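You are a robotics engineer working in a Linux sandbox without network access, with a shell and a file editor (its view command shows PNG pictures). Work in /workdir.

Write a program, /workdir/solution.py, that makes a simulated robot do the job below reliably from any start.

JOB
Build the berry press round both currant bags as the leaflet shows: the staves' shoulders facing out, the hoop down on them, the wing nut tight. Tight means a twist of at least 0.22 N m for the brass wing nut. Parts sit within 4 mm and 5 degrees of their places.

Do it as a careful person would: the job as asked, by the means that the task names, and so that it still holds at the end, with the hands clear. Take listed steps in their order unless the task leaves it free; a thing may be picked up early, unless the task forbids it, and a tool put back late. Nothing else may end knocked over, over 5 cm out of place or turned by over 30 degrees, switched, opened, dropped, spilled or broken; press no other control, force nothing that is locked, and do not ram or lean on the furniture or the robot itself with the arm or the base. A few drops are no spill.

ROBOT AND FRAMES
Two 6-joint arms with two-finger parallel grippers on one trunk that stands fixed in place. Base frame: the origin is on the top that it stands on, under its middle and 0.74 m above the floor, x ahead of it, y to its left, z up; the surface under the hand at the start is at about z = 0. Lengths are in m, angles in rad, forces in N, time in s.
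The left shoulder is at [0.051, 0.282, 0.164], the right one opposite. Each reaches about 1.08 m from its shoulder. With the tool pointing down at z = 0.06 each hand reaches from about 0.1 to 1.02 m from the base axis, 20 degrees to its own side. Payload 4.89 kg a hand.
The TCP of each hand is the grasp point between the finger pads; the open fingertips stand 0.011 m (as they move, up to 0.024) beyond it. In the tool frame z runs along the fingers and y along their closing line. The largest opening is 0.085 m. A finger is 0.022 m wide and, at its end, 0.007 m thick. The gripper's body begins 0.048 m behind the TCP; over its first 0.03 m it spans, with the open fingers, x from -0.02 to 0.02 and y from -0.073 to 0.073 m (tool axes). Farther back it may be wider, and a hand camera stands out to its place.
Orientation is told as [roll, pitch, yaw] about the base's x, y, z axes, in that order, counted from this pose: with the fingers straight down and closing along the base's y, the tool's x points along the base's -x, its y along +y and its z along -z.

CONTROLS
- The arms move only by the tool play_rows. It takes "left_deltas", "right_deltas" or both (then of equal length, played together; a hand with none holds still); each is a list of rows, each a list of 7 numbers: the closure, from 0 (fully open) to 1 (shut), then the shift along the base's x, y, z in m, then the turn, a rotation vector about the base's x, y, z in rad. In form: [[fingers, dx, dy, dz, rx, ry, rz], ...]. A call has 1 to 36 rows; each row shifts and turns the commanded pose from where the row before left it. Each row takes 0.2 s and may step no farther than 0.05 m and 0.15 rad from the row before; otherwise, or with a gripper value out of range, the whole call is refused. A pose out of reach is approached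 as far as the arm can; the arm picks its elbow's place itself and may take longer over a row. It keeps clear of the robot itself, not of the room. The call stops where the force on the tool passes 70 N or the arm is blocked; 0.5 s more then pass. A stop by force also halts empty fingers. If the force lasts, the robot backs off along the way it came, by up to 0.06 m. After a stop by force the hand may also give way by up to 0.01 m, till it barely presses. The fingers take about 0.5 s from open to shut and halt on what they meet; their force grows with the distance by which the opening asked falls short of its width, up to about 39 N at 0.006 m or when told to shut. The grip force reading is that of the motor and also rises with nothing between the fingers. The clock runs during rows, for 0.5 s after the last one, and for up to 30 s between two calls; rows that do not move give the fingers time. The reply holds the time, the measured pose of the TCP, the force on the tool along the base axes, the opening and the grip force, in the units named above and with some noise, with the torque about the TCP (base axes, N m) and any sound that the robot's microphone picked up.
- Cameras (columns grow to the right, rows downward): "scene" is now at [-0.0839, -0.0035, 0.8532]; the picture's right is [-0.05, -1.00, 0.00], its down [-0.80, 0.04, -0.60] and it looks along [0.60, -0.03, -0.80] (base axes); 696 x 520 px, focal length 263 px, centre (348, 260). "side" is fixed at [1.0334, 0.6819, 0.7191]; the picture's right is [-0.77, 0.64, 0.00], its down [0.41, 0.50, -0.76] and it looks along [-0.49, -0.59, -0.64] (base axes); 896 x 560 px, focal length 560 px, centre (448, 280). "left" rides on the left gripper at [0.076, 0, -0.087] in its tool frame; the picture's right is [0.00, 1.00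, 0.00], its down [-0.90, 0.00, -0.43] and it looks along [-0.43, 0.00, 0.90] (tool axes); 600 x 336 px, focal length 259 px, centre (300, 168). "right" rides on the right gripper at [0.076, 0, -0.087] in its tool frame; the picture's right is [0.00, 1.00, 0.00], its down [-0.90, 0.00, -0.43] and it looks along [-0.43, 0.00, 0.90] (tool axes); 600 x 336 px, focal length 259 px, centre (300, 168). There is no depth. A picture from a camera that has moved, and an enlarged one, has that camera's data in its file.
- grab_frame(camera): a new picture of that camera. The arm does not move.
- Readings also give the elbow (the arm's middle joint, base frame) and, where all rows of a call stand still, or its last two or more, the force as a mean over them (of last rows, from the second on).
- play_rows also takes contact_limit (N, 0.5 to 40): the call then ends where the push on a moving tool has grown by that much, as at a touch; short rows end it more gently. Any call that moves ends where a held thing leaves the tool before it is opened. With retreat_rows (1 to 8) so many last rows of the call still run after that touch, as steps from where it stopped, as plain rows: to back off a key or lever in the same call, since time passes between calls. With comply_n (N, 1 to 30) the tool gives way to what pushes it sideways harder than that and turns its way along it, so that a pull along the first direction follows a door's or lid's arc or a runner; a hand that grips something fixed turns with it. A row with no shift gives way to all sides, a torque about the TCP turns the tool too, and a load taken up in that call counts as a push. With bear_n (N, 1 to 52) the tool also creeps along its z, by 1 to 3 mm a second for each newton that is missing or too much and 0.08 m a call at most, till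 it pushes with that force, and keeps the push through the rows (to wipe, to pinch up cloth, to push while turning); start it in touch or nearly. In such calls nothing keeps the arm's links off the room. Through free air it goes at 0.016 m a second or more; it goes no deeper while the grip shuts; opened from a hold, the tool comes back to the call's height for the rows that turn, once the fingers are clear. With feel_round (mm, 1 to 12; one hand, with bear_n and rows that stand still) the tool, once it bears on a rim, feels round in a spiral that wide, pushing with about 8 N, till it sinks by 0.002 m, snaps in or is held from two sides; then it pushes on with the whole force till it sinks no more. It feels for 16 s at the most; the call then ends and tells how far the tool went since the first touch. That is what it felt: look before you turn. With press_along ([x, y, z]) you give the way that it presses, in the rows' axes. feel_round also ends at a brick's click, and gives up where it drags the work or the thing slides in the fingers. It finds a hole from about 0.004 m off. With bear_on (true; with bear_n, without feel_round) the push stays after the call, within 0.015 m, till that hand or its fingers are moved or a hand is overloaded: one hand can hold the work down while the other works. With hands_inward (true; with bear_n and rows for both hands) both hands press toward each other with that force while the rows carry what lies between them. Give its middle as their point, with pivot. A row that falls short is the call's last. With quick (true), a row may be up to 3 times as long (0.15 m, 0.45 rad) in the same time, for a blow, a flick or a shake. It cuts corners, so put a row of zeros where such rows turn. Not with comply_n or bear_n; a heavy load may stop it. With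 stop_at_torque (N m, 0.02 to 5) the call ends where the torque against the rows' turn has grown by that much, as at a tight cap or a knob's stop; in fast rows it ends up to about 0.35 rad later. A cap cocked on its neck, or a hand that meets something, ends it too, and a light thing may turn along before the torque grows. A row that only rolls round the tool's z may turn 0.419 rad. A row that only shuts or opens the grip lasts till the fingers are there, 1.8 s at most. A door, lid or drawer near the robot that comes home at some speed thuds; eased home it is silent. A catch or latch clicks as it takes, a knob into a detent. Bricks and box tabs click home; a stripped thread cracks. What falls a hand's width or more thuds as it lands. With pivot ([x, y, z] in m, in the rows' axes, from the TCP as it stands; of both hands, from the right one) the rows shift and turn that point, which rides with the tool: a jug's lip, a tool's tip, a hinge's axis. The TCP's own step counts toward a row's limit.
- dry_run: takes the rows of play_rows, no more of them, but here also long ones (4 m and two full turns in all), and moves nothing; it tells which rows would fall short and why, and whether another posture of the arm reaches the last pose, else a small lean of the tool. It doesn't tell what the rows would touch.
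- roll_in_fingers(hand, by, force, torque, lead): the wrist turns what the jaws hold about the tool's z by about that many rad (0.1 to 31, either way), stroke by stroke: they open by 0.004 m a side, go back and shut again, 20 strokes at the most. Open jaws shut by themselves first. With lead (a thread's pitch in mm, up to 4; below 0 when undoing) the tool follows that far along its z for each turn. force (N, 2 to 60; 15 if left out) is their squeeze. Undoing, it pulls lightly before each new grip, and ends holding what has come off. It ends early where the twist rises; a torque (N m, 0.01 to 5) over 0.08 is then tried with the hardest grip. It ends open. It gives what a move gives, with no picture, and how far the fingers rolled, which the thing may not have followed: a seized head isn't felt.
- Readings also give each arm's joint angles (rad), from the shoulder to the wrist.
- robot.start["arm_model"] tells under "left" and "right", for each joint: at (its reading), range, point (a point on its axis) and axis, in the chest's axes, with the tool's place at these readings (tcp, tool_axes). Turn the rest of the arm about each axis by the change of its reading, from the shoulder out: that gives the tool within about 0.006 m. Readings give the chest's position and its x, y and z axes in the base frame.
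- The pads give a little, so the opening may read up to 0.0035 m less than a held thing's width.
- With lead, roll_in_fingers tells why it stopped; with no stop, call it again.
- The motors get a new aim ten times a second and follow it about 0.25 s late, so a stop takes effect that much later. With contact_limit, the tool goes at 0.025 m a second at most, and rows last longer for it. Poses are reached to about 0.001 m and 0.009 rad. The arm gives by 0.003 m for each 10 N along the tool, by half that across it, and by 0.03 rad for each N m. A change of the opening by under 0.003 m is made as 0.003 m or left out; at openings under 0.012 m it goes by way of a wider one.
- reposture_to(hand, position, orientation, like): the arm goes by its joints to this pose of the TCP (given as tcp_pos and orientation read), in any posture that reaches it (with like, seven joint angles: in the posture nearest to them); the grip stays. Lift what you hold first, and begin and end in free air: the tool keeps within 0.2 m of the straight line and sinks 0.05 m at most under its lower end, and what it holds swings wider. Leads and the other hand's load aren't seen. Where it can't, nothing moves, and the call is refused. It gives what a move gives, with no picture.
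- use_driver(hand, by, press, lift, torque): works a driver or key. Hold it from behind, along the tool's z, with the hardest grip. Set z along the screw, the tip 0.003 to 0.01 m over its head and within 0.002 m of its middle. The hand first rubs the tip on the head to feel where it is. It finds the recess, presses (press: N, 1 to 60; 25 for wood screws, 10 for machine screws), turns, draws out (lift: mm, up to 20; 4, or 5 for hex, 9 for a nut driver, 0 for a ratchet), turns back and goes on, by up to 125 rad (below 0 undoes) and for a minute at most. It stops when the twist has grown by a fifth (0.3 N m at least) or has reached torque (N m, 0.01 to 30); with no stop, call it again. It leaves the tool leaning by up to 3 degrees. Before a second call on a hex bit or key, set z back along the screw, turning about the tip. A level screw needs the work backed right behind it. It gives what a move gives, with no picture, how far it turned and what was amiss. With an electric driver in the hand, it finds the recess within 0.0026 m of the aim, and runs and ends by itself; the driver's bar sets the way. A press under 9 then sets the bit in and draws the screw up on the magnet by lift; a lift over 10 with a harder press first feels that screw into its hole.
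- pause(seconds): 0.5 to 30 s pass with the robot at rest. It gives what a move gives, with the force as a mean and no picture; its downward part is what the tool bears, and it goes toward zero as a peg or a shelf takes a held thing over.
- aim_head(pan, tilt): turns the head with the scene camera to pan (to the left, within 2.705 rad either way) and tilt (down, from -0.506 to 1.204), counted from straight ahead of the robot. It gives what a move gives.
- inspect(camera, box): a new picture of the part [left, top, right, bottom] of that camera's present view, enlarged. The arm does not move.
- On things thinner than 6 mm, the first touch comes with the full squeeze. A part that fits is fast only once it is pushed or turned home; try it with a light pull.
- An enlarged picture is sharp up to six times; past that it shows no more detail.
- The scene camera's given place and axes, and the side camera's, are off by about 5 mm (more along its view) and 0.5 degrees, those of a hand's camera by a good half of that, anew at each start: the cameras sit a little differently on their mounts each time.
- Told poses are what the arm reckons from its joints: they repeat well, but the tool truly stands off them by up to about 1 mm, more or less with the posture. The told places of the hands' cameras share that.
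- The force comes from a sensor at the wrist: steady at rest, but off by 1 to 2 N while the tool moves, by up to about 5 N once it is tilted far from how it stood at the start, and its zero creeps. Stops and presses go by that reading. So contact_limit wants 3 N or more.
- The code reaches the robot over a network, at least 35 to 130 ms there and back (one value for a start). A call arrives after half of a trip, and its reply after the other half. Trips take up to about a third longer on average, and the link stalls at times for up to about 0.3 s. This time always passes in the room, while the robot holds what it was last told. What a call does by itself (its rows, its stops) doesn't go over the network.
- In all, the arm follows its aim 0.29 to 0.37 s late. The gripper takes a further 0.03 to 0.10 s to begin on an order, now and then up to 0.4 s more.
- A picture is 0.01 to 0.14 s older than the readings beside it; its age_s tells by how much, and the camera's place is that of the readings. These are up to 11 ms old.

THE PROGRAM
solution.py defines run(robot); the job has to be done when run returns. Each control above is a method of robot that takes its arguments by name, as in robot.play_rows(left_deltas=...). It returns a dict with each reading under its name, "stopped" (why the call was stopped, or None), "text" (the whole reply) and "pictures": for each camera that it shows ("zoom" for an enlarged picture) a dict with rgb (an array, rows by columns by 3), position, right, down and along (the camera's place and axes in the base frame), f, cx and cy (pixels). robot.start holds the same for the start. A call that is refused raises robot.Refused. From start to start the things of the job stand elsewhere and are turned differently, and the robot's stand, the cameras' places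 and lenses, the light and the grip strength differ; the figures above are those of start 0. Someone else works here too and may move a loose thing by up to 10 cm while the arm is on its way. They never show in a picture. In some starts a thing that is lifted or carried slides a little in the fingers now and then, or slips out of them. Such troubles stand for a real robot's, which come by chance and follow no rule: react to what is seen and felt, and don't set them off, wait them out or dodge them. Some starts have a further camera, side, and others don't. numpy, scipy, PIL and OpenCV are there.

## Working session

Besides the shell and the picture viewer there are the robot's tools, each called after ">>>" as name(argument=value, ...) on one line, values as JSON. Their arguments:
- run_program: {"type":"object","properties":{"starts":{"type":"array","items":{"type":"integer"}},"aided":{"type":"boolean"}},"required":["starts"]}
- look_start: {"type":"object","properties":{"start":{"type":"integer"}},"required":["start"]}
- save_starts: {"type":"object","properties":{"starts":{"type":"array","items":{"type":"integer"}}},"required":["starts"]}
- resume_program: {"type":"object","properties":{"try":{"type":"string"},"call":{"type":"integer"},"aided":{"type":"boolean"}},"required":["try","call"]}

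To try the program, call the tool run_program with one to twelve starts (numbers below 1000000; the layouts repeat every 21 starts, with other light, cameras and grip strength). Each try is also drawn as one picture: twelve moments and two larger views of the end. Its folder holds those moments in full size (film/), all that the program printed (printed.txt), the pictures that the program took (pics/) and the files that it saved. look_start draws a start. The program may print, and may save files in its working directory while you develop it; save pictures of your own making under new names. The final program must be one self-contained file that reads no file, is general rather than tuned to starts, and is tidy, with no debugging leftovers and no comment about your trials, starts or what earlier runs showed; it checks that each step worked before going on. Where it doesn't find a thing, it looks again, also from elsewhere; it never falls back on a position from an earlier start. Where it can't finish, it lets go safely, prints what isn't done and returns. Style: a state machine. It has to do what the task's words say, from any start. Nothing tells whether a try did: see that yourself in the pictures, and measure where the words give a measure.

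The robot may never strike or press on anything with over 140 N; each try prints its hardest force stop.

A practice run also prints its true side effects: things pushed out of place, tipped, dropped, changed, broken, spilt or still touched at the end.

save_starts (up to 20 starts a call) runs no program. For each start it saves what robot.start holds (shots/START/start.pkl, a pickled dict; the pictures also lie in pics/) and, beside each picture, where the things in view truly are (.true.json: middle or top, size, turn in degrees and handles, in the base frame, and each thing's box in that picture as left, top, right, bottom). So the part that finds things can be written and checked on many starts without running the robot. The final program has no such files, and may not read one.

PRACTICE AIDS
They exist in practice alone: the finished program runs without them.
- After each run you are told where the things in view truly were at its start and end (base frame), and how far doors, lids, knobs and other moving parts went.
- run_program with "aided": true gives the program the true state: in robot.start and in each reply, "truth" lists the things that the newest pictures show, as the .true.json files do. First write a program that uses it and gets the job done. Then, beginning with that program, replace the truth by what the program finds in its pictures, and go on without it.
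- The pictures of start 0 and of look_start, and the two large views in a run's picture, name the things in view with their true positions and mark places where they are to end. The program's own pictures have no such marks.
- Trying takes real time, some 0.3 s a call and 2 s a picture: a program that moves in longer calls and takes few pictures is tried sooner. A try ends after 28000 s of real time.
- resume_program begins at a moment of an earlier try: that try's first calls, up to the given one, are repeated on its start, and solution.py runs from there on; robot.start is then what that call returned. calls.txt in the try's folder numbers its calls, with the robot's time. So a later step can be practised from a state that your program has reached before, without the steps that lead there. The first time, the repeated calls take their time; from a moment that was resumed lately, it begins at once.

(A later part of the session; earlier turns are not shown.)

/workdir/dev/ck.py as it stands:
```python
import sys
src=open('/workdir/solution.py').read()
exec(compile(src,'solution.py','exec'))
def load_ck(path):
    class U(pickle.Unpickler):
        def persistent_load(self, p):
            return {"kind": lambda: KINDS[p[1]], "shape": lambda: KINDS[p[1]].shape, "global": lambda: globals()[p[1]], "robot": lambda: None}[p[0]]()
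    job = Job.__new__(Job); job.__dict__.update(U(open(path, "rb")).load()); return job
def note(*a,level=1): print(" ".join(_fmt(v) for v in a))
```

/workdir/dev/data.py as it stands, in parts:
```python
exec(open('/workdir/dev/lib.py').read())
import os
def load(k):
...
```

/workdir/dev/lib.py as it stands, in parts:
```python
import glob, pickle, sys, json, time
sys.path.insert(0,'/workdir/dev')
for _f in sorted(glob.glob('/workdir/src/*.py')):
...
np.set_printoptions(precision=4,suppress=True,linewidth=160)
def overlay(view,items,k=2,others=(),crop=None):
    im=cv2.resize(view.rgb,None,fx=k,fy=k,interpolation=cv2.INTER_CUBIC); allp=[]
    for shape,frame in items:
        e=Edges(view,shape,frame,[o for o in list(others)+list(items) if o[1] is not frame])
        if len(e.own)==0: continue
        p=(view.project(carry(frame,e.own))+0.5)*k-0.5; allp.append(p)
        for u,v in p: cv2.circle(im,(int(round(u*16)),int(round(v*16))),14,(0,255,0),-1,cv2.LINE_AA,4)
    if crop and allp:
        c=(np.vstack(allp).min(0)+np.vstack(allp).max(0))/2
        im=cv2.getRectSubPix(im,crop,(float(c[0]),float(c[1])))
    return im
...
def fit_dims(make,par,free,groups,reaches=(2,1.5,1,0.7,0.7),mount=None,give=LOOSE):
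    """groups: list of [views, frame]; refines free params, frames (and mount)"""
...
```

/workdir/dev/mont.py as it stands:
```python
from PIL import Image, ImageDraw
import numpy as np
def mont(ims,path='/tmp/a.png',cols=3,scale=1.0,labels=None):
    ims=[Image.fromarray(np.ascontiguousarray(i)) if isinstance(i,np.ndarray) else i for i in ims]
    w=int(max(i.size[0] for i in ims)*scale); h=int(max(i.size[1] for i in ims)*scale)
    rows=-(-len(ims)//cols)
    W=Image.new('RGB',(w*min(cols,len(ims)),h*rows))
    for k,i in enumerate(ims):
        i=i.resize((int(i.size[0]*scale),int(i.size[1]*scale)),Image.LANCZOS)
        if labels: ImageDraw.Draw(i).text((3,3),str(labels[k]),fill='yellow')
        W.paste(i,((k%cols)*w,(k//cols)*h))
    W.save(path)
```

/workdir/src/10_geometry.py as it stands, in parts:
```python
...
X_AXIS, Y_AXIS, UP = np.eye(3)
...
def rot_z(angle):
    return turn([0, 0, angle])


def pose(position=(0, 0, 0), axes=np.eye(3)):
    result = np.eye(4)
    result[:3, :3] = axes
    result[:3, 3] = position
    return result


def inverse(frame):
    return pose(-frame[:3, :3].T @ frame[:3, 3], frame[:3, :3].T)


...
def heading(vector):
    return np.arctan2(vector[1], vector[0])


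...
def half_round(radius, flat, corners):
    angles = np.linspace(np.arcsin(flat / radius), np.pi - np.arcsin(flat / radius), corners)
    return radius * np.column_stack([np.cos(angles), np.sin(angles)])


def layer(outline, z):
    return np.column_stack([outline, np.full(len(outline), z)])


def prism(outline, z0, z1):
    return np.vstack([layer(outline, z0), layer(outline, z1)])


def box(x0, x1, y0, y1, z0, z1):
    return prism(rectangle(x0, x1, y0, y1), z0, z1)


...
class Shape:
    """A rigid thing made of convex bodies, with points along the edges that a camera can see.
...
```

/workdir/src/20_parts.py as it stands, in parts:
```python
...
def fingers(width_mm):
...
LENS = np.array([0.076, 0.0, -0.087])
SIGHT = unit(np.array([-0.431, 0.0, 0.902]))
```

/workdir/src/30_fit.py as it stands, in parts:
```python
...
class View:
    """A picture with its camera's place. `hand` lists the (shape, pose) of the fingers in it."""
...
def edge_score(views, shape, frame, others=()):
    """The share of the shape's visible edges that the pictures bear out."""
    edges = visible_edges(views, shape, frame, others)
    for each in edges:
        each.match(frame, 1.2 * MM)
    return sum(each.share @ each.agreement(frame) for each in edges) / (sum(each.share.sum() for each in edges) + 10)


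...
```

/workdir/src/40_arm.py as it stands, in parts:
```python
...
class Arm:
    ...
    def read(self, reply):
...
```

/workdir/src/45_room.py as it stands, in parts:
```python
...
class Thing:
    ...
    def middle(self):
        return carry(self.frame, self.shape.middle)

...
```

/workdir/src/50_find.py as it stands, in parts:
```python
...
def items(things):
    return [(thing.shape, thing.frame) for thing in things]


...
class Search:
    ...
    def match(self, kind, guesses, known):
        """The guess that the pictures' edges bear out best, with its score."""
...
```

```bash
cd /workdir; cat >> dev/ck.py <<'E'
import glob, re
def run_views(d):
    """call number -> View (with mount and hand), from a run folder"""
    rows={}; last=0
    for l in open(d+'/log.txt'):
        m=re.match(r'\s*(\d+)\s+\d+     (left|right) \d+ .* w ([\d.]+)',l)
        if m: rows[int(m[1])]=(m[2],float(m[3]))
        last=int(l.split()[0])
    pics=sorted((f for f in glob.glob(d+'/pics/*.json') if not os.path.basename(f).startswith('000')),key=lambda f:int(os.path.basename(f).split('_')[0]))
    first=min(rows); calls=[c for c in range(first,last+1) if c not in rows]
    job=load_ck(sorted(glob.glob(d+'/ck*.pkl'))[0])
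    table=dict(zip(calls,pics))
    def get(c):
        f=table[c]; p=json.load(open(f)); p={k:np.array(v) if isinstance(v,list) else v for k,v in p.items()}
        p['rgb']=cv2.imread(f[:-4]+'png')[...,::-1]
        name,w=rows[max(r for r in rows if r<c)]
        v=View(p,getattr(job,name).mount)
        tool=v.told@inverse(pose(LENS,np.column_stack([Y_AXIS,np.cross(SIGHT,Y_AXIS),SIGHT])))
        v.hand=[(fingers(round(w)),tool)]; v.tool=tool
        return v
    return get
_l=open('/workdir/dev/lib.py').read(); exec(_l[_l.index('def overlay'):])
sys.path.insert(0,'/workdir/dev')
from mont import mont
E
cat > /tmp/a.py <<'E'
exec(open('/workdir/dev/ck.py').read())
d='/workdir/runs/014_start0'; get=run_views(d)
def make(p):
    return dict(bodies=[np.vstack([layer(half_round(p['rb'],p['fb'],15),0),prism(half_round(p['r'],p['f'],15),p['z0'],p['z1']),layer(half_round(p['rt'],p['ft'],15),p['h'])])],skin=8)
par=dict(rb=47,fb=11.3,r=51.3,f=7.5,z0=8,z1=60,rt=49.5,ft=8.3,h=70)
j=load_ck(d+'/ck0093.pkl'); bags=[p for p in j.loose if p.kind.name=='bag']; bags.sort(key=lambda p:p.middle[0])
flat=lambda f,z: pose([*f[:2,3],z],rot_z(heading(f[:,0])))
G=[[[get(97),get(100)],flat(bags[0].frame,.008)],[[get(143),get(146)],flat(bags[1].frame,.008)]]
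j=load_ck(d+'/ck0116.pkl'); b=min((p for p in j.loose if p.kind.name=='bag'),key=lambda p:abs(p.middle[1]))
G.append([[get(116),get(120),get(123)],flat(b.frame,.0305)])
for _ in range(2):
    par,_=fit_dims(make,par,list(par),G,give=np.array([.02,.02,1e-5,1e-4,1e-4,.3]))
sh=Shape(**make(par))
ims=[overlay(v,[(sh,g[1])],k=3,crop=(700,900)) for g in G for v in g[0]]
print([round(edge_score([v],sh,g[1]),2) for g in G for v in g[0]])
mont(ims,'/workdir/pics/a.png',4,0.7)
E
python3 /tmp/a.py
```

```text
rms 0.198 {'rb': 47.0, 'fb': 11.3, 'r': 50.79, 'f': 7.38, 'z0': 7.1, 'z1': 55.23, 'rt': 49.37, 'ft': 8.47, 'h': 67.42}
rms 0.205 {'rb': 47.39, 'fb': 11.39, 'r': 50.63, 'f': 7.19, 'z0': 8.65, 'z1': 54.28, 'rt': 49.24, 'ft': 8.37, 'h': 67.64}
[np.float64(0.7), np.float64(0.77), np.float64(0.58), np.float64(0.82), np.float64(0.69), np.float64(0.69), np.float64(0.8)]
```

View /workdir/pics/a.png

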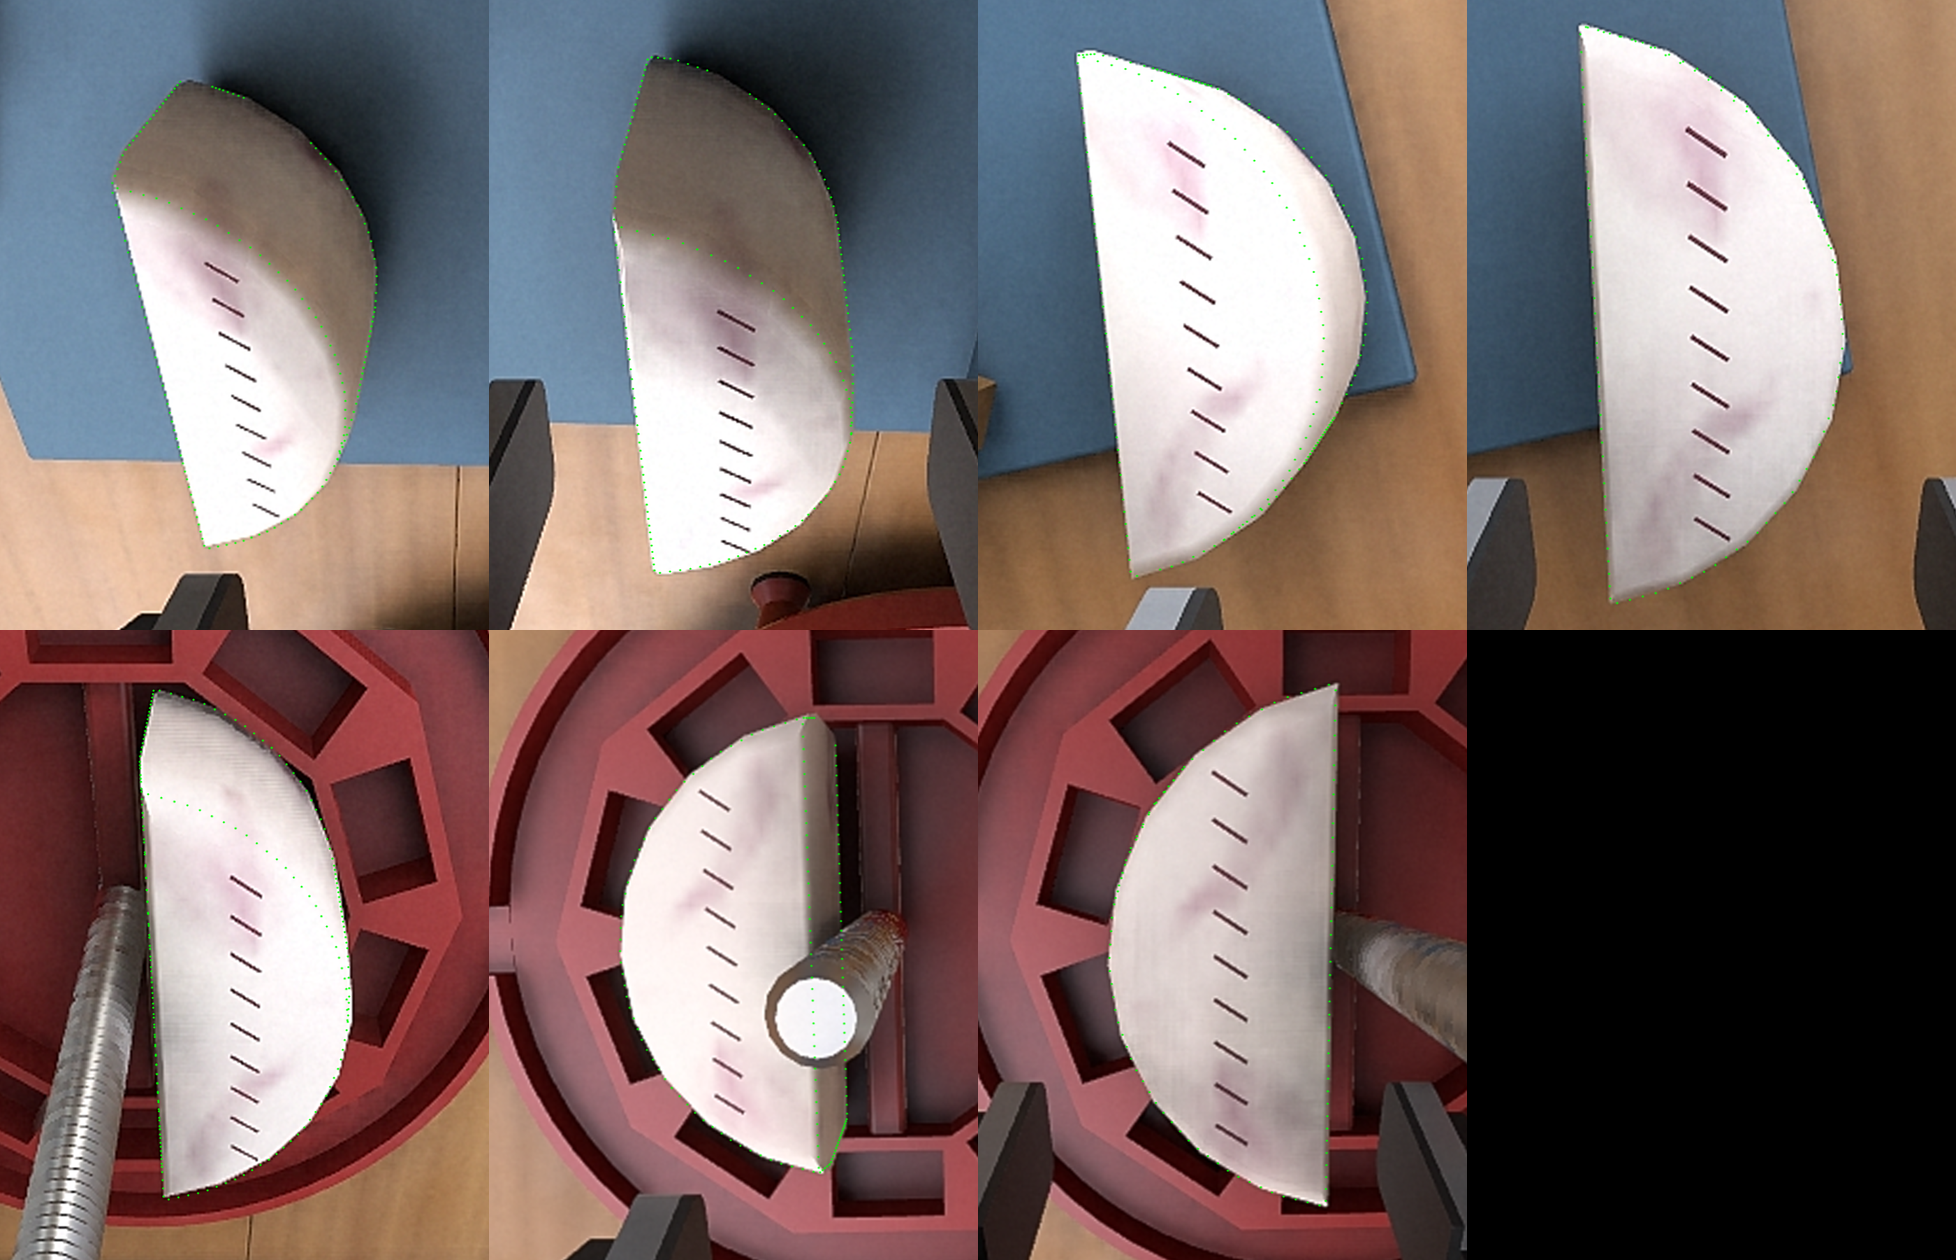

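```bash
cd /workdir; cat > /tmp/a.py <<'E'
exec(open('/workdir/dev/ck.py').read())
d='/workdir/runs/014_start0'; get=run_views(d)
def make(p):
    return dict(bodies=[np.vstack([layer(half_round(p['rb'],p['fb'],11),0),prism(half_round(p['r'],p['f'],11),p['z0'],p['z1']),layer(half_round(p['rt'],p['ft'],11),p['h'])])],skin=8)
par=dict(rb=47,fb=11.3,r=51.0,f=7.3,z0=8,z1=58,rt=49.5,ft=8.3,h=67.6)
j=load_ck(d+'/ck0093.pkl'); bags=[p for p in j.loose if p.kind.name=='bag']; bags.sort(key=lambda p:p.middle[0])
flat=lambda f,z: pose([*f[:2,3],z],rot_z(heading(f[:,0])))
G=[[[get(97),get(100)],flat(bags[0].frame,.0083)],[[get(143),get(146)],flat(bags[1].frame,.0083)]]
j=load_ck(d+'/ck0116.pkl'); b=min((p for p in j.loose if p.kind.name=='bag'),key=lambda p:abs(p.middle[1]))
G.append([[get(116),get(120),get(123)],flat(b.frame,.031)])
FIX=np.array([.02,.02,1e-5,1e-4,1e-4,.3])
for _ in range(2):
    par,_=fit_dims(make,par,list(par),G,give=FIX)
sh=Shape(**make(par)); print([round(float(edge_score([v],sh,g[1])),2) for g in G for v in g[0]])
j=load_ck(d+'/ck0442.pkl'); bs=sorted([p for p in j.loose if p.kind.name=='board'],key=lambda p:p.middle[1])
for n in (9,11,13,15,17):
    mk=lambda p: dict(bodies=[prism(half_round(p['r'],p['f'],n),0,p['t']),box(-p['l'],p['l'],p['a'],p['b'],p['t'],p['h'])],skin=8)
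    par=dict(r=55.8,f=8,t=12,l=40,a=21,b=35,h=28)
    G=[[[get(445),get(448)],flat(bs[0].frame,.008)],[[get(467),get(470)],bs[1].frame]]
    par,_=fit_dims(mk,par,list(par),G,give=np.array([.02,.02,1e-4,1e-2,1e-2,.3]))
    sh=Shape(**mk(par)); print(n,[round(float(edge_score([v],sh,g[1])),2) for g in G for v in g[0]])
E
python3 /tmp/a.py
```

```text
rms 0.195 {'rb': 48.42, 'fb': 7.89, 'r': 50.89, 'f': 7.07, 'z0': 11.26, 'z1': 54.35, 'rt': 49.48, 'ft': 8.39, 'h': 67.03}
rms 0.199 {'rb': 48.36, 'fb': 7.76, 'r': 50.93, 'f': 7.22, 'z0': 12.33, 'z1': 53.72, 'rt': 49.49, 'ft': 8.34, 'h': 66.94}
[0.71, 0.74, 0.68, 0.84, 0.65, 0.69, 0.83]
rms 0.175 {'r': 56.11, 'f': 7.94, 't': 11.96, 'l': 39.55, 'a': 21.1, 'b': 34.42, 'h': 27.54}
9 [0.82, 0.84, 0.87, 0.86]
rms 0.156 {'r': 55.92, 'f': 8.02, 't': 11.92, 'l': 39.54, 'a': 21.21, 'b': 34.52, 'h': 27.5}
11 [0.83, 0.87, 0.89, 0.87]
rms 0.151 {'r': 55.83, 'f': 8.01, 't': 11.87, 'l': 39.55, 'a': 21.22, 'b': 34.53, 'h': 27.46}
13 [0.84, 0.86, 0.9, 0.88]
rms 0.14 {'r': 55.77, 'f': 8.02, 't': 11.79, 'l': 39.54, 'a': 21.24, 'b': 34.55, 'h': 27.4}
15 [0.84, 0.88, 0.91, 0.89]
rms 0.147 {'r': 55.72, 'f': 8.02, 't': 11.83, 'l': 39.55, 'a': 21.23, 'b': 34.54, 'h': 27.43}
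17 [0.83, 0.87, 0.91, 0.89]
```

```bash
cd /workdir; cat > /tmp/a.py <<'E'
exec(open('/workdir/dev/ck.py').read())
d='/workdir/runs/014_start0'; get=run_views(d)
ims=[]
for ck,name,k,cs,grip,held in ((442,'board',0,(445,448),451,455),(442,'board',1,(467,470),473,476),(485,'block',0,(488,491),494,497),(485,'block',1,(509,512),515,519)):
    j=load_ck(d+f'/ck{ck:04d}.pkl'); ps=sorted([p for p in j.loose if p.kind.name==name],key=lambda p:p.middle[1]); p=ps[k]
    v=get(held); ims.append(cv2.resize(v.rgb[:,150:450],None,fx=2,fy=2,interpolation=cv2.INTER_CUBIC))
mont(ims,'/workdir/pics/a.png',4,0.8)
E
python3 /tmp/a.py; python3 - <<'E'
import sys; sys.path.insert(0,'/workdir/dev')
from mont import mont
from PIL import Image
d='/workdir/runs/014_start0/'
a=Image.open('/workdir/pics/a.png')
mont([Image.open(d+f'o0{c}_held.jpg').crop((150,0,450,336)).resize((600,672),Image.BICUBIC) for c in (455,476,497,519)],'/workdir/pics/b.png',4,0.8)
b=Image.open('/workdir/pics/b.png'); mont([a,b],'/workdir/pics/a.png',1)
E
```

```text
(no output)
```

View /workdir/pics/a.png

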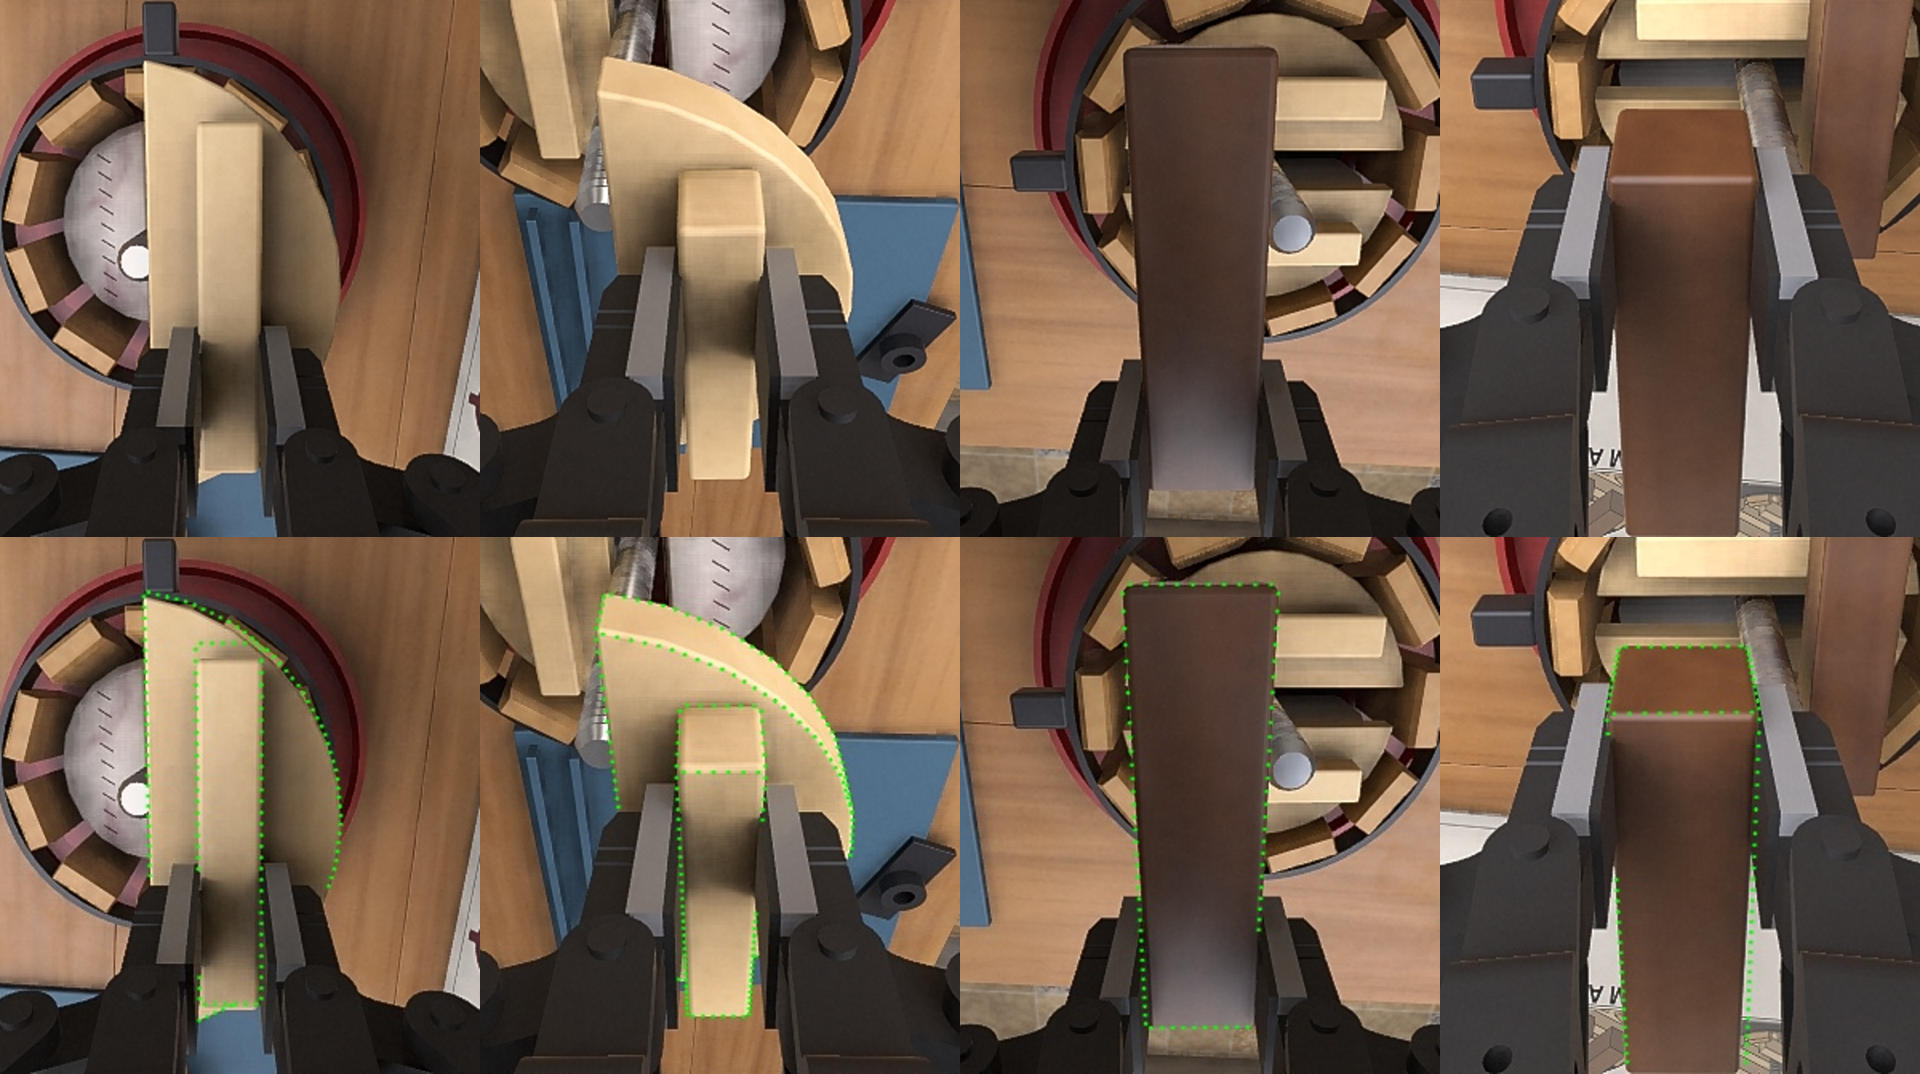

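```bash
cd /workdir; ls; wc -l src/*.py dev/*.py; cat build.sh
```

```text
__pycache__
build.sh
dev
pics
runs
shots
solution.py
src
start0
   242 src/10_geometry.py
    69 src/20_parts.py
   237 src/30_fit.py
   156 src/40_arm.py
   121 src/45_room.py
   219 src/50_find.py
   187 src/60_plan.py
   420 src/70_job.py
     7 dev/basemake.py
    34 dev/caltest.py
    33 dev/ck.py
    79 dev/collect.py
    19 dev/data.py
    29 dev/findtest.py
    23 dev/grid.py
    19 dev/leaf.py
    50 dev/lib.py
    12 dev/mont.py
    39 dev/plantest.py
    63 dev/tail.py
    31 dev/x0.py
  2089 total
#!/bin/sh
cd /workdir
if [ "$1" = final ]; then cat src/*.py | grep -v '# dev$' | sed 's/  # final$//' > solution.py
else cat src/*.py dev/tail.py | grep -v '# final$' > solution.py; fi
python -m py_compile solution.py && wc -l solution.py
```

```bash
cd /workdir; cat src/00*.py 2>/dev/null; cat src/10_geometry.py src/20_parts.py
```

```text
"""Builds the berry press round its two currant bags.

The hand cameras find each part by its colour and fit a model of its edges to the pictures.
A planner picks grasps and paths that keep the hand clear of everything known. A state machine
takes the parts in the leaflet's order and looks at each one before it goes on.
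"""
import functools
import itertools

import cv2
import numpy as np
from scipy import ndimage
from scipy.spatial import ConvexHull, cKDTree
from scipy.spatial.transform import Rotation

MM = 1e-3
DEG = np.pi / 180
X_AXIS, Y_AXIS, UP = np.eye(3)


# ---------------------------------------------------------------- poses

def turn(vector):
    return cv2.Rodrigues(np.asarray(vector, float))[0]


def turn_vector(matrix):
    return Rotation.from_matrix(matrix).as_rotvec()


def rot_x(angle):
    return turn([angle, 0, 0])


def rot_y(angle):
    return turn([0, angle, 0])


def rot_z(angle):
    return turn([0, 0, angle])


def pose(position=(0, 0, 0), axes=np.eye(3)):
    result = np.eye(4)
    result[:3, :3] = axes
    result[:3, 3] = position
    return result


def inverse(frame):
    return pose(-frame[:3, :3].T @ frame[:3, 3], frame[:3, :3].T)


def carry(frame, points):
    return np.asarray(points) @ frame[:3, :3].T + frame[:3, 3]


def shifted(frame, shift):
    return pose(frame[:3, 3] + shift, frame[:3, :3])


def apart(first, second):
    """Distance and angle between two poses."""
    cosine = (np.trace(first[:3, :3].T @ second[:3, :3]) - 1) / 2
    return np.linalg.norm(first[:3, 3] - second[:3, 3]), np.arccos(np.clip(cosine, -1, 1))


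def between(start, end, share):
    spin = turn_vector(end[:3, :3] @ start[:3, :3].T)
    return pose(start[:3, 3] + share * (end[:3, 3] - start[:3, 3]), turn(share * spin) @ start[:3, :3])


def unit(vectors):
    return vectors / np.maximum(np.linalg.norm(vectors, axis=-1, keepdims=True), 1e-12)


def wrap(angle):
    return (angle + np.pi) % (2 * np.pi) - np.pi


def heading(vector):
    return np.arctan2(vector[1], vector[0])


def tilt_of(frame):
    return np.arccos(np.clip(frame[2, 2], -1, 1))


def levelling(direction, goal=UP):
    """The least turn that takes a direction to the goal."""
    axis = np.cross(direction, goal)
    angle = np.arctan2(np.linalg.norm(axis), direction @ goal)
    return turn(unit(axis) * angle) if np.linalg.norm(axis) > 1e-9 else rot_x(angle)


# ---------------------------------------------------------------- shapes (outlines in mm)

def circle(radius, corners=32, phase=0.0):
    angles = phase + np.arange(corners) * 2 * np.pi / corners
    return radius * np.column_stack([np.cos(angles), np.sin(angles)])


def rectangle(x0, x1, y0, y1):
    return np.array([[x0, y0], [x1, y0], [x1, y1], [x0, y1]], float)


def half_round(radius, flat, corners):
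    angles = np.linspace(np.arcsin(flat / radius), np.pi - np.arcsin(flat / radius), corners)
    return radius * np.column_stack([np.cos(angles), np.sin(angles)])


def layer(outline, z):
    return np.column_stack([outline, np.full(len(outline), z)])


def prism(outline, z0, z1):
    return np.vstack([layer(outline, z0), layer(outline, z1)])


def box(x0, x1, y0, y1, z0, z1):
    return prism(rectangle(x0, x1, y0, y1), z0, z1)


def slab(profile, y0, y1):
    """An outline in x and z, drawn out along y."""
    return prism(np.array(profile, float), y0, y1)[:, [0, 2, 1]]


def turned(points, angle):
    return points @ rot_z(angle).T


class Solid:
    """A convex body: its corners, its face planes and its edges with the two faces of each."""

    def __init__(self, corners):
        self.corners = np.asarray(corners, float)
        hull = ConvexHull(self.corners)
        same = np.abs(hull.equations[:, None] - hull.equations[None]).max(2) < 1e-6
        face = same.argmax(1)
        self.planes = hull.equations[np.unique(face)]
        self.triangles = self.corners[hull.simplices]
        self.edges = [(*np.delete(hull.simplices[i], k), hull.equations[i, :3], hull.equations[j, :3])
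                      for i, row in enumerate(hull.neighbors) for k, j in enumerate(row)
                      if i < j and face[i] != face[j]]
        self.middle = self.corners.mean(0)
        self.radius = np.linalg.norm(self.corners - self.middle, axis=1).max()

    def distance(self, points):
        return (points @ self.planes[:, :3].T + self.planes[:, 3]).max(-1)

    def hides(self, eye, points):
        """Which of the sight lines from the eye to the points pass through the body."""
        rays = points - eye
        reach = np.clip(rays @ (self.middle - eye) / (rays * rays).sum(1), 0, 1)
        hidden = np.linalg.norm(eye + reach[:, None] * rays - self.middle, axis=1) < self.radius
        if hidden.any():
            height = self.planes[:, :3] @ eye + self.planes[:, 3]
            rate = rays[hidden] @ self.planes[:, :3].T
            crossing = -height / np.where(np.abs(rate) < 1e-12, 1e-12, rate)
            enter = np.where(rate <= -1e-12, crossing, 0).max(1)
            leave = np.where(rate > -1e-12, crossing, 1).min(1)
            hidden[hidden] = np.maximum(enter, 0) < np.minimum(leave, 1)
        return hidden

    def surface(self, spacing):
        points = []
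        for a, b, c in self.triangles:
            a, b, c = min([(a, b, c), (b, c, a), (c, a, b)], key=lambda t: np.linalg.norm(t[1] - t[2]))
            rows = int(max(np.linalg.norm(b - a), np.linalg.norm(c - a)) / spacing) + 2
            for share in np.linspace(0, 1, rows):
                count = int(share * np.linalg.norm(c - b) / spacing) + 2
                points.append(np.linspace(a + share * (b - a), a + share * (c - a), count))
        return np.vstack(points)


def thinned(points, spacing):
    return points[np.sort(np.unique(np.round(points / spacing).astype(int), axis=0, return_index=True)[1])]


class Shape:
    """A rigid thing made of convex bodies, with points along the edges that a camera can see.

    `bodies` show their edges, `plain` bodies only take up room, and `rims` are further closed
    edges on faces that look up.
    """

    def __init__(self, bodies, rims=(), plain=(), spacing=2.5, skin=3.0):
        self.solids = [Solid(np.asarray(body) * MM) for body in (*bodies, *plain)]
        self.vertices = np.vstack([*bodies, *rims]) * MM
        self.corners = np.vstack([solid.corners for solid in self.solids])
        edges, first = [], 0
        for solid in self.solids[:len(bodies)]:
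            edges += [(first + a, first + b, one, other) for a, b, one, other in solid.edges]
            first += len(solid.corners)
        for rim in rims:
            edges += [(first + k, first + (k + 1) % len(rim), UP, UP) for k in range(len(rim))]
            first += len(rim)
        self._sample(edges, spacing * MM)
        self.middle = (self.corners.min(0) + self.corners.max(0)) / 2
        self.radius = np.linalg.norm(self.corners - self.middle, axis=1).max()
        surface = np.vstack([solid.surface(0.7 * skin * MM) for solid in self.solids])
        self.skin = thinned(np.vstack([self.corners, surface]), skin * MM)

    def _sample(self, edges, spacing):
        rows = []
        for a, b, one, other in edges:
            count = max(1, round(np.linalg.norm(self.vertices[b] - self.vertices[a]) / spacing))
            rows += [(a, b, (k + 0.5) / count, *one, *other) for k in range(count)]
        rows = np.array(rows)
        ends, share, one, other = rows[:, :2].astype(int), rows[:, 2:3], rows[:, 3:6], rows[:, 6:9]
        start, end = self.vertices[ends[:, 0]], self.vertices[ends[:, 1]]
        points = start + share * (end - start)
        bend = (one * other).sum(1, keepdims=True)
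        along_one, along_other = unit(bend * one - other), unit(bend * other - one)
        covered_one = self.distance(points + 0.1 * MM * one + 0.2 * MM * along_one) < 0
        covered_other = self.distance(points + 0.1 * MM * other + 0.2 * MM * along_other) < 0
        inner = self.distance(points + 0.2 * MM * (one + other)) < 0
        keep = ~(covered_one | covered_other) | (inner & (covered_one != covered_other))
        lift = np.where(covered_one[:, None], other - one, np.where(covered_other[:, None], one - other, one + other))
        self.ends, self.share = ends[keep], share[keep]
        self.points, self.tangents = points[keep], unit(end - start)[keep]
        self.one, self.other, self.lift = one[keep], other[keep], unit(lift)[keep]
        self.rounded = ((bend[:, 0] > np.cos(24 * DEG)) & (bend[:, 0] < 1 - 1e-9))[keep]

    def distance(self, points):
        return np.min([solid.distance(points) for solid in self.solids], axis=0)

    def hides(self, eye, points):
        hidden = np.zeros(len(points), bool)
        for solid in self.solids:
            hidden |= solid.hides(eye, points)
        return hidden

    def seen_from(self, eye):
        """The indices of the edge points that show from the eye (in the shape's own frame)."""
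        sight = unit(eye - self.points)
        one, other = (self.one * sight).sum(1), (self.other * sight).sum(1)
        shows = np.where(self.rounded, one * other < 0, np.maximum(one, other) > 0.03)
        shows &= np.abs((self.tangents * sight).sum(1)) < 0.985
        index = np.flatnonzero(shows)
        return index[~self.hides(eye, self.points[index] + 0.3 * MM * self.lift[index])]


# ---------------------------------------------------------------- the parts (mm, each on its own foot)

def decagon(apothem):
    return circle(apothem / np.cos(18 * DEG), 10, 18 * DEG)


def ring(inner, outer, z0, z1, pieces):
    ends = [(circle(inner, pieces)[[k - 1, k]], circle(outer, pieces)[[k - 1, k]]) for k in range(pieces)]
    return [prism(np.vstack(pair), z0, z1) for pair in ends]


SPINDLE = np.vstack([prism(circle(7, 16), 41, 195), layer(circle(5, 16), 197)])
SPOUT = box(-12, 12, -128, -107, 28, 40.4)
BASE = Shape(
    [SPINDLE],
    rims=[layer(circle(108, 64), 40.4), layer(circle(104, 64), 40.4), layer(decagon(80.4), 46.4), layer(decagon(53.9), 46.4),
          *(turned(layer(rectangle(57.7, 76.2, -15.2, 15.2), 46.4), k * 36 * DEG) for k in range(10))],
    plain=[prism(circle(108), 0, 40.4), prism(decagon(80.4), 31, 46.4), SPOUT], skin=12)
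RIB_AND_SPOUT = Shape([box(-53, 53, -5, 5, 31, 41), SPOUT], plain=[SPINDLE], skin=12)

STAVE = Shape([np.vstack([layer(rectangle(-7, 7, -13, 13), 0), box(-9, 9, -15, 15, 2, 74)]),
               np.vstack([box(-9, 3, -15, 15, 74, 91), layer(rectangle(-7.3, 0.2, -14, 14), 96)])], spacing=2)
BAG = Shape([np.vstack([layer(half_round(47, 11.3, 15), 0), prism(half_round(51.3, 7.5, 15), 8, 60),
                        layer(half_round(49.5, 8.3, 15), 70)])], skin=4)
BOARD = Shape([prism(half_round(55.8, 8, 15), 0, 12), box(-40, 40, 21, 35, 12, 28)])
BLOCK = Shape([box(-45, 45, -12, 12, 0, 24)])
PLATE = Shape([box(-42.7, 42.7, -17.8, 17.8, 0, 6), prism(circle(16, 20), 6, 18)], rims=[layer(circle(7.5, 16), 18)], spacing=2)
WING = slab([(13, 3.5), (30.2, 6.8), (43.6, 16.8), (43.6, 27.4), (36.4, 32), (13, 20.6)], -3.2, 3.2)
NUT = Shape([prism(circle(16, 20), 0, 22), WING, turned(WING, np.pi)], rims=[layer(circle(7.3, 16), 22)], spacing=2)
EAR = box(74.5, 96.4, -7, 7, 1.2, 14.8)
HOOP = Shape([*ring(72.3, 75.3, 0, 16, 32), EAR, turned(EAR, np.pi)], spacing=4)

LEAFLET = Shape([slab([(0, 0), (-143, 267.5), (-145, 266.5), (-2, 0)], -210, 210), box(-195, -2, -210, 210, 0, 1.5)],
                spacing=8, skin=8)
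BEHIND = Shape([box(-200, -175, -900, 900, 100, 280), box(-90, -40, -20, 20, 100, 850)], spacing=500, skin=15)
MAT = box(-135, 135, -145, 145, 0, 8)
RACK = Shape([MAT, *(box(x - 2.8, x + 2.8, -135, 135, 8, 20) for x in (-123, -97.3, -57.7, -32.2))], spacing=6, skin=20)
TRAY = Shape([MAT, *(turned(box(60, 82, -5, 5, 8, 16), k * np.pi / 2) + [-52, -62, 0] for k in range(4))], spacing=6, skin=20)


# ---------------------------------------------------------------- the hand (mm, in the tool's frame)

WIDEST = 85.3 * MM


def fingertip(width):
    """How far the fingertips stand beyond the TCP at an opening (m)."""
    return np.sqrt(0.0571 ** 2 - (width / 2 - 0.0049) ** 2) - 0.032


@functools.lru_cache(maxsize=None)
def fingers(width_mm):
    gap, tip = width_mm / 2, fingertip(width_mm * MM) / MM
    elbow = [(58 + width_mm / 6, -62 - width_mm / 4), (58 + width_mm / 6, -76 - width_mm / 4)]
    across = [(11, [(gap, tip), (gap + 7, tip), (gap + 7, tip - 37.5), (gap, tip - 37.5)]),
              (7.5, [(gap + 7, tip - 6.5), (gap + 14, tip - 6.5), (gap + 14, tip - 40), (gap + 7, tip - 40)]),
              (14, [(gap + 3, tip - 37), (gap + 32, tip - 37), *elbow, (gap + 3, tip - 52)]),
              (19.5, [(gap + 2, tip - 38), (gap + 14, tip - 38), (20, -84), (6, -84)])]
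    bodies = [slab(profile, -half, half)[:, [1, 0, 2]] for half, profile in across]
    return Shape([*bodies, *(body * [1, -1, 1] for body in bodies)], spacing=50, skin=4)


PALM = Shape([np.vstack([layer(rectangle(-20, 20, -22, 22), -48), box(-33, 33, -43, 43, -101, -78)]),
              prism(circle(40, 12), -165, -101), box(-57, -30, -20, 20, -123, -82),
              box(64, 99, -14, 14, -117, -81), box(30, 90, -14, 14, -140, -108)], spacing=50, skin=9)
LENS = np.array([0.076, 0.0, -0.087])
SIGHT = unit(np.array([-0.431, 0.0, 0.902]))
```

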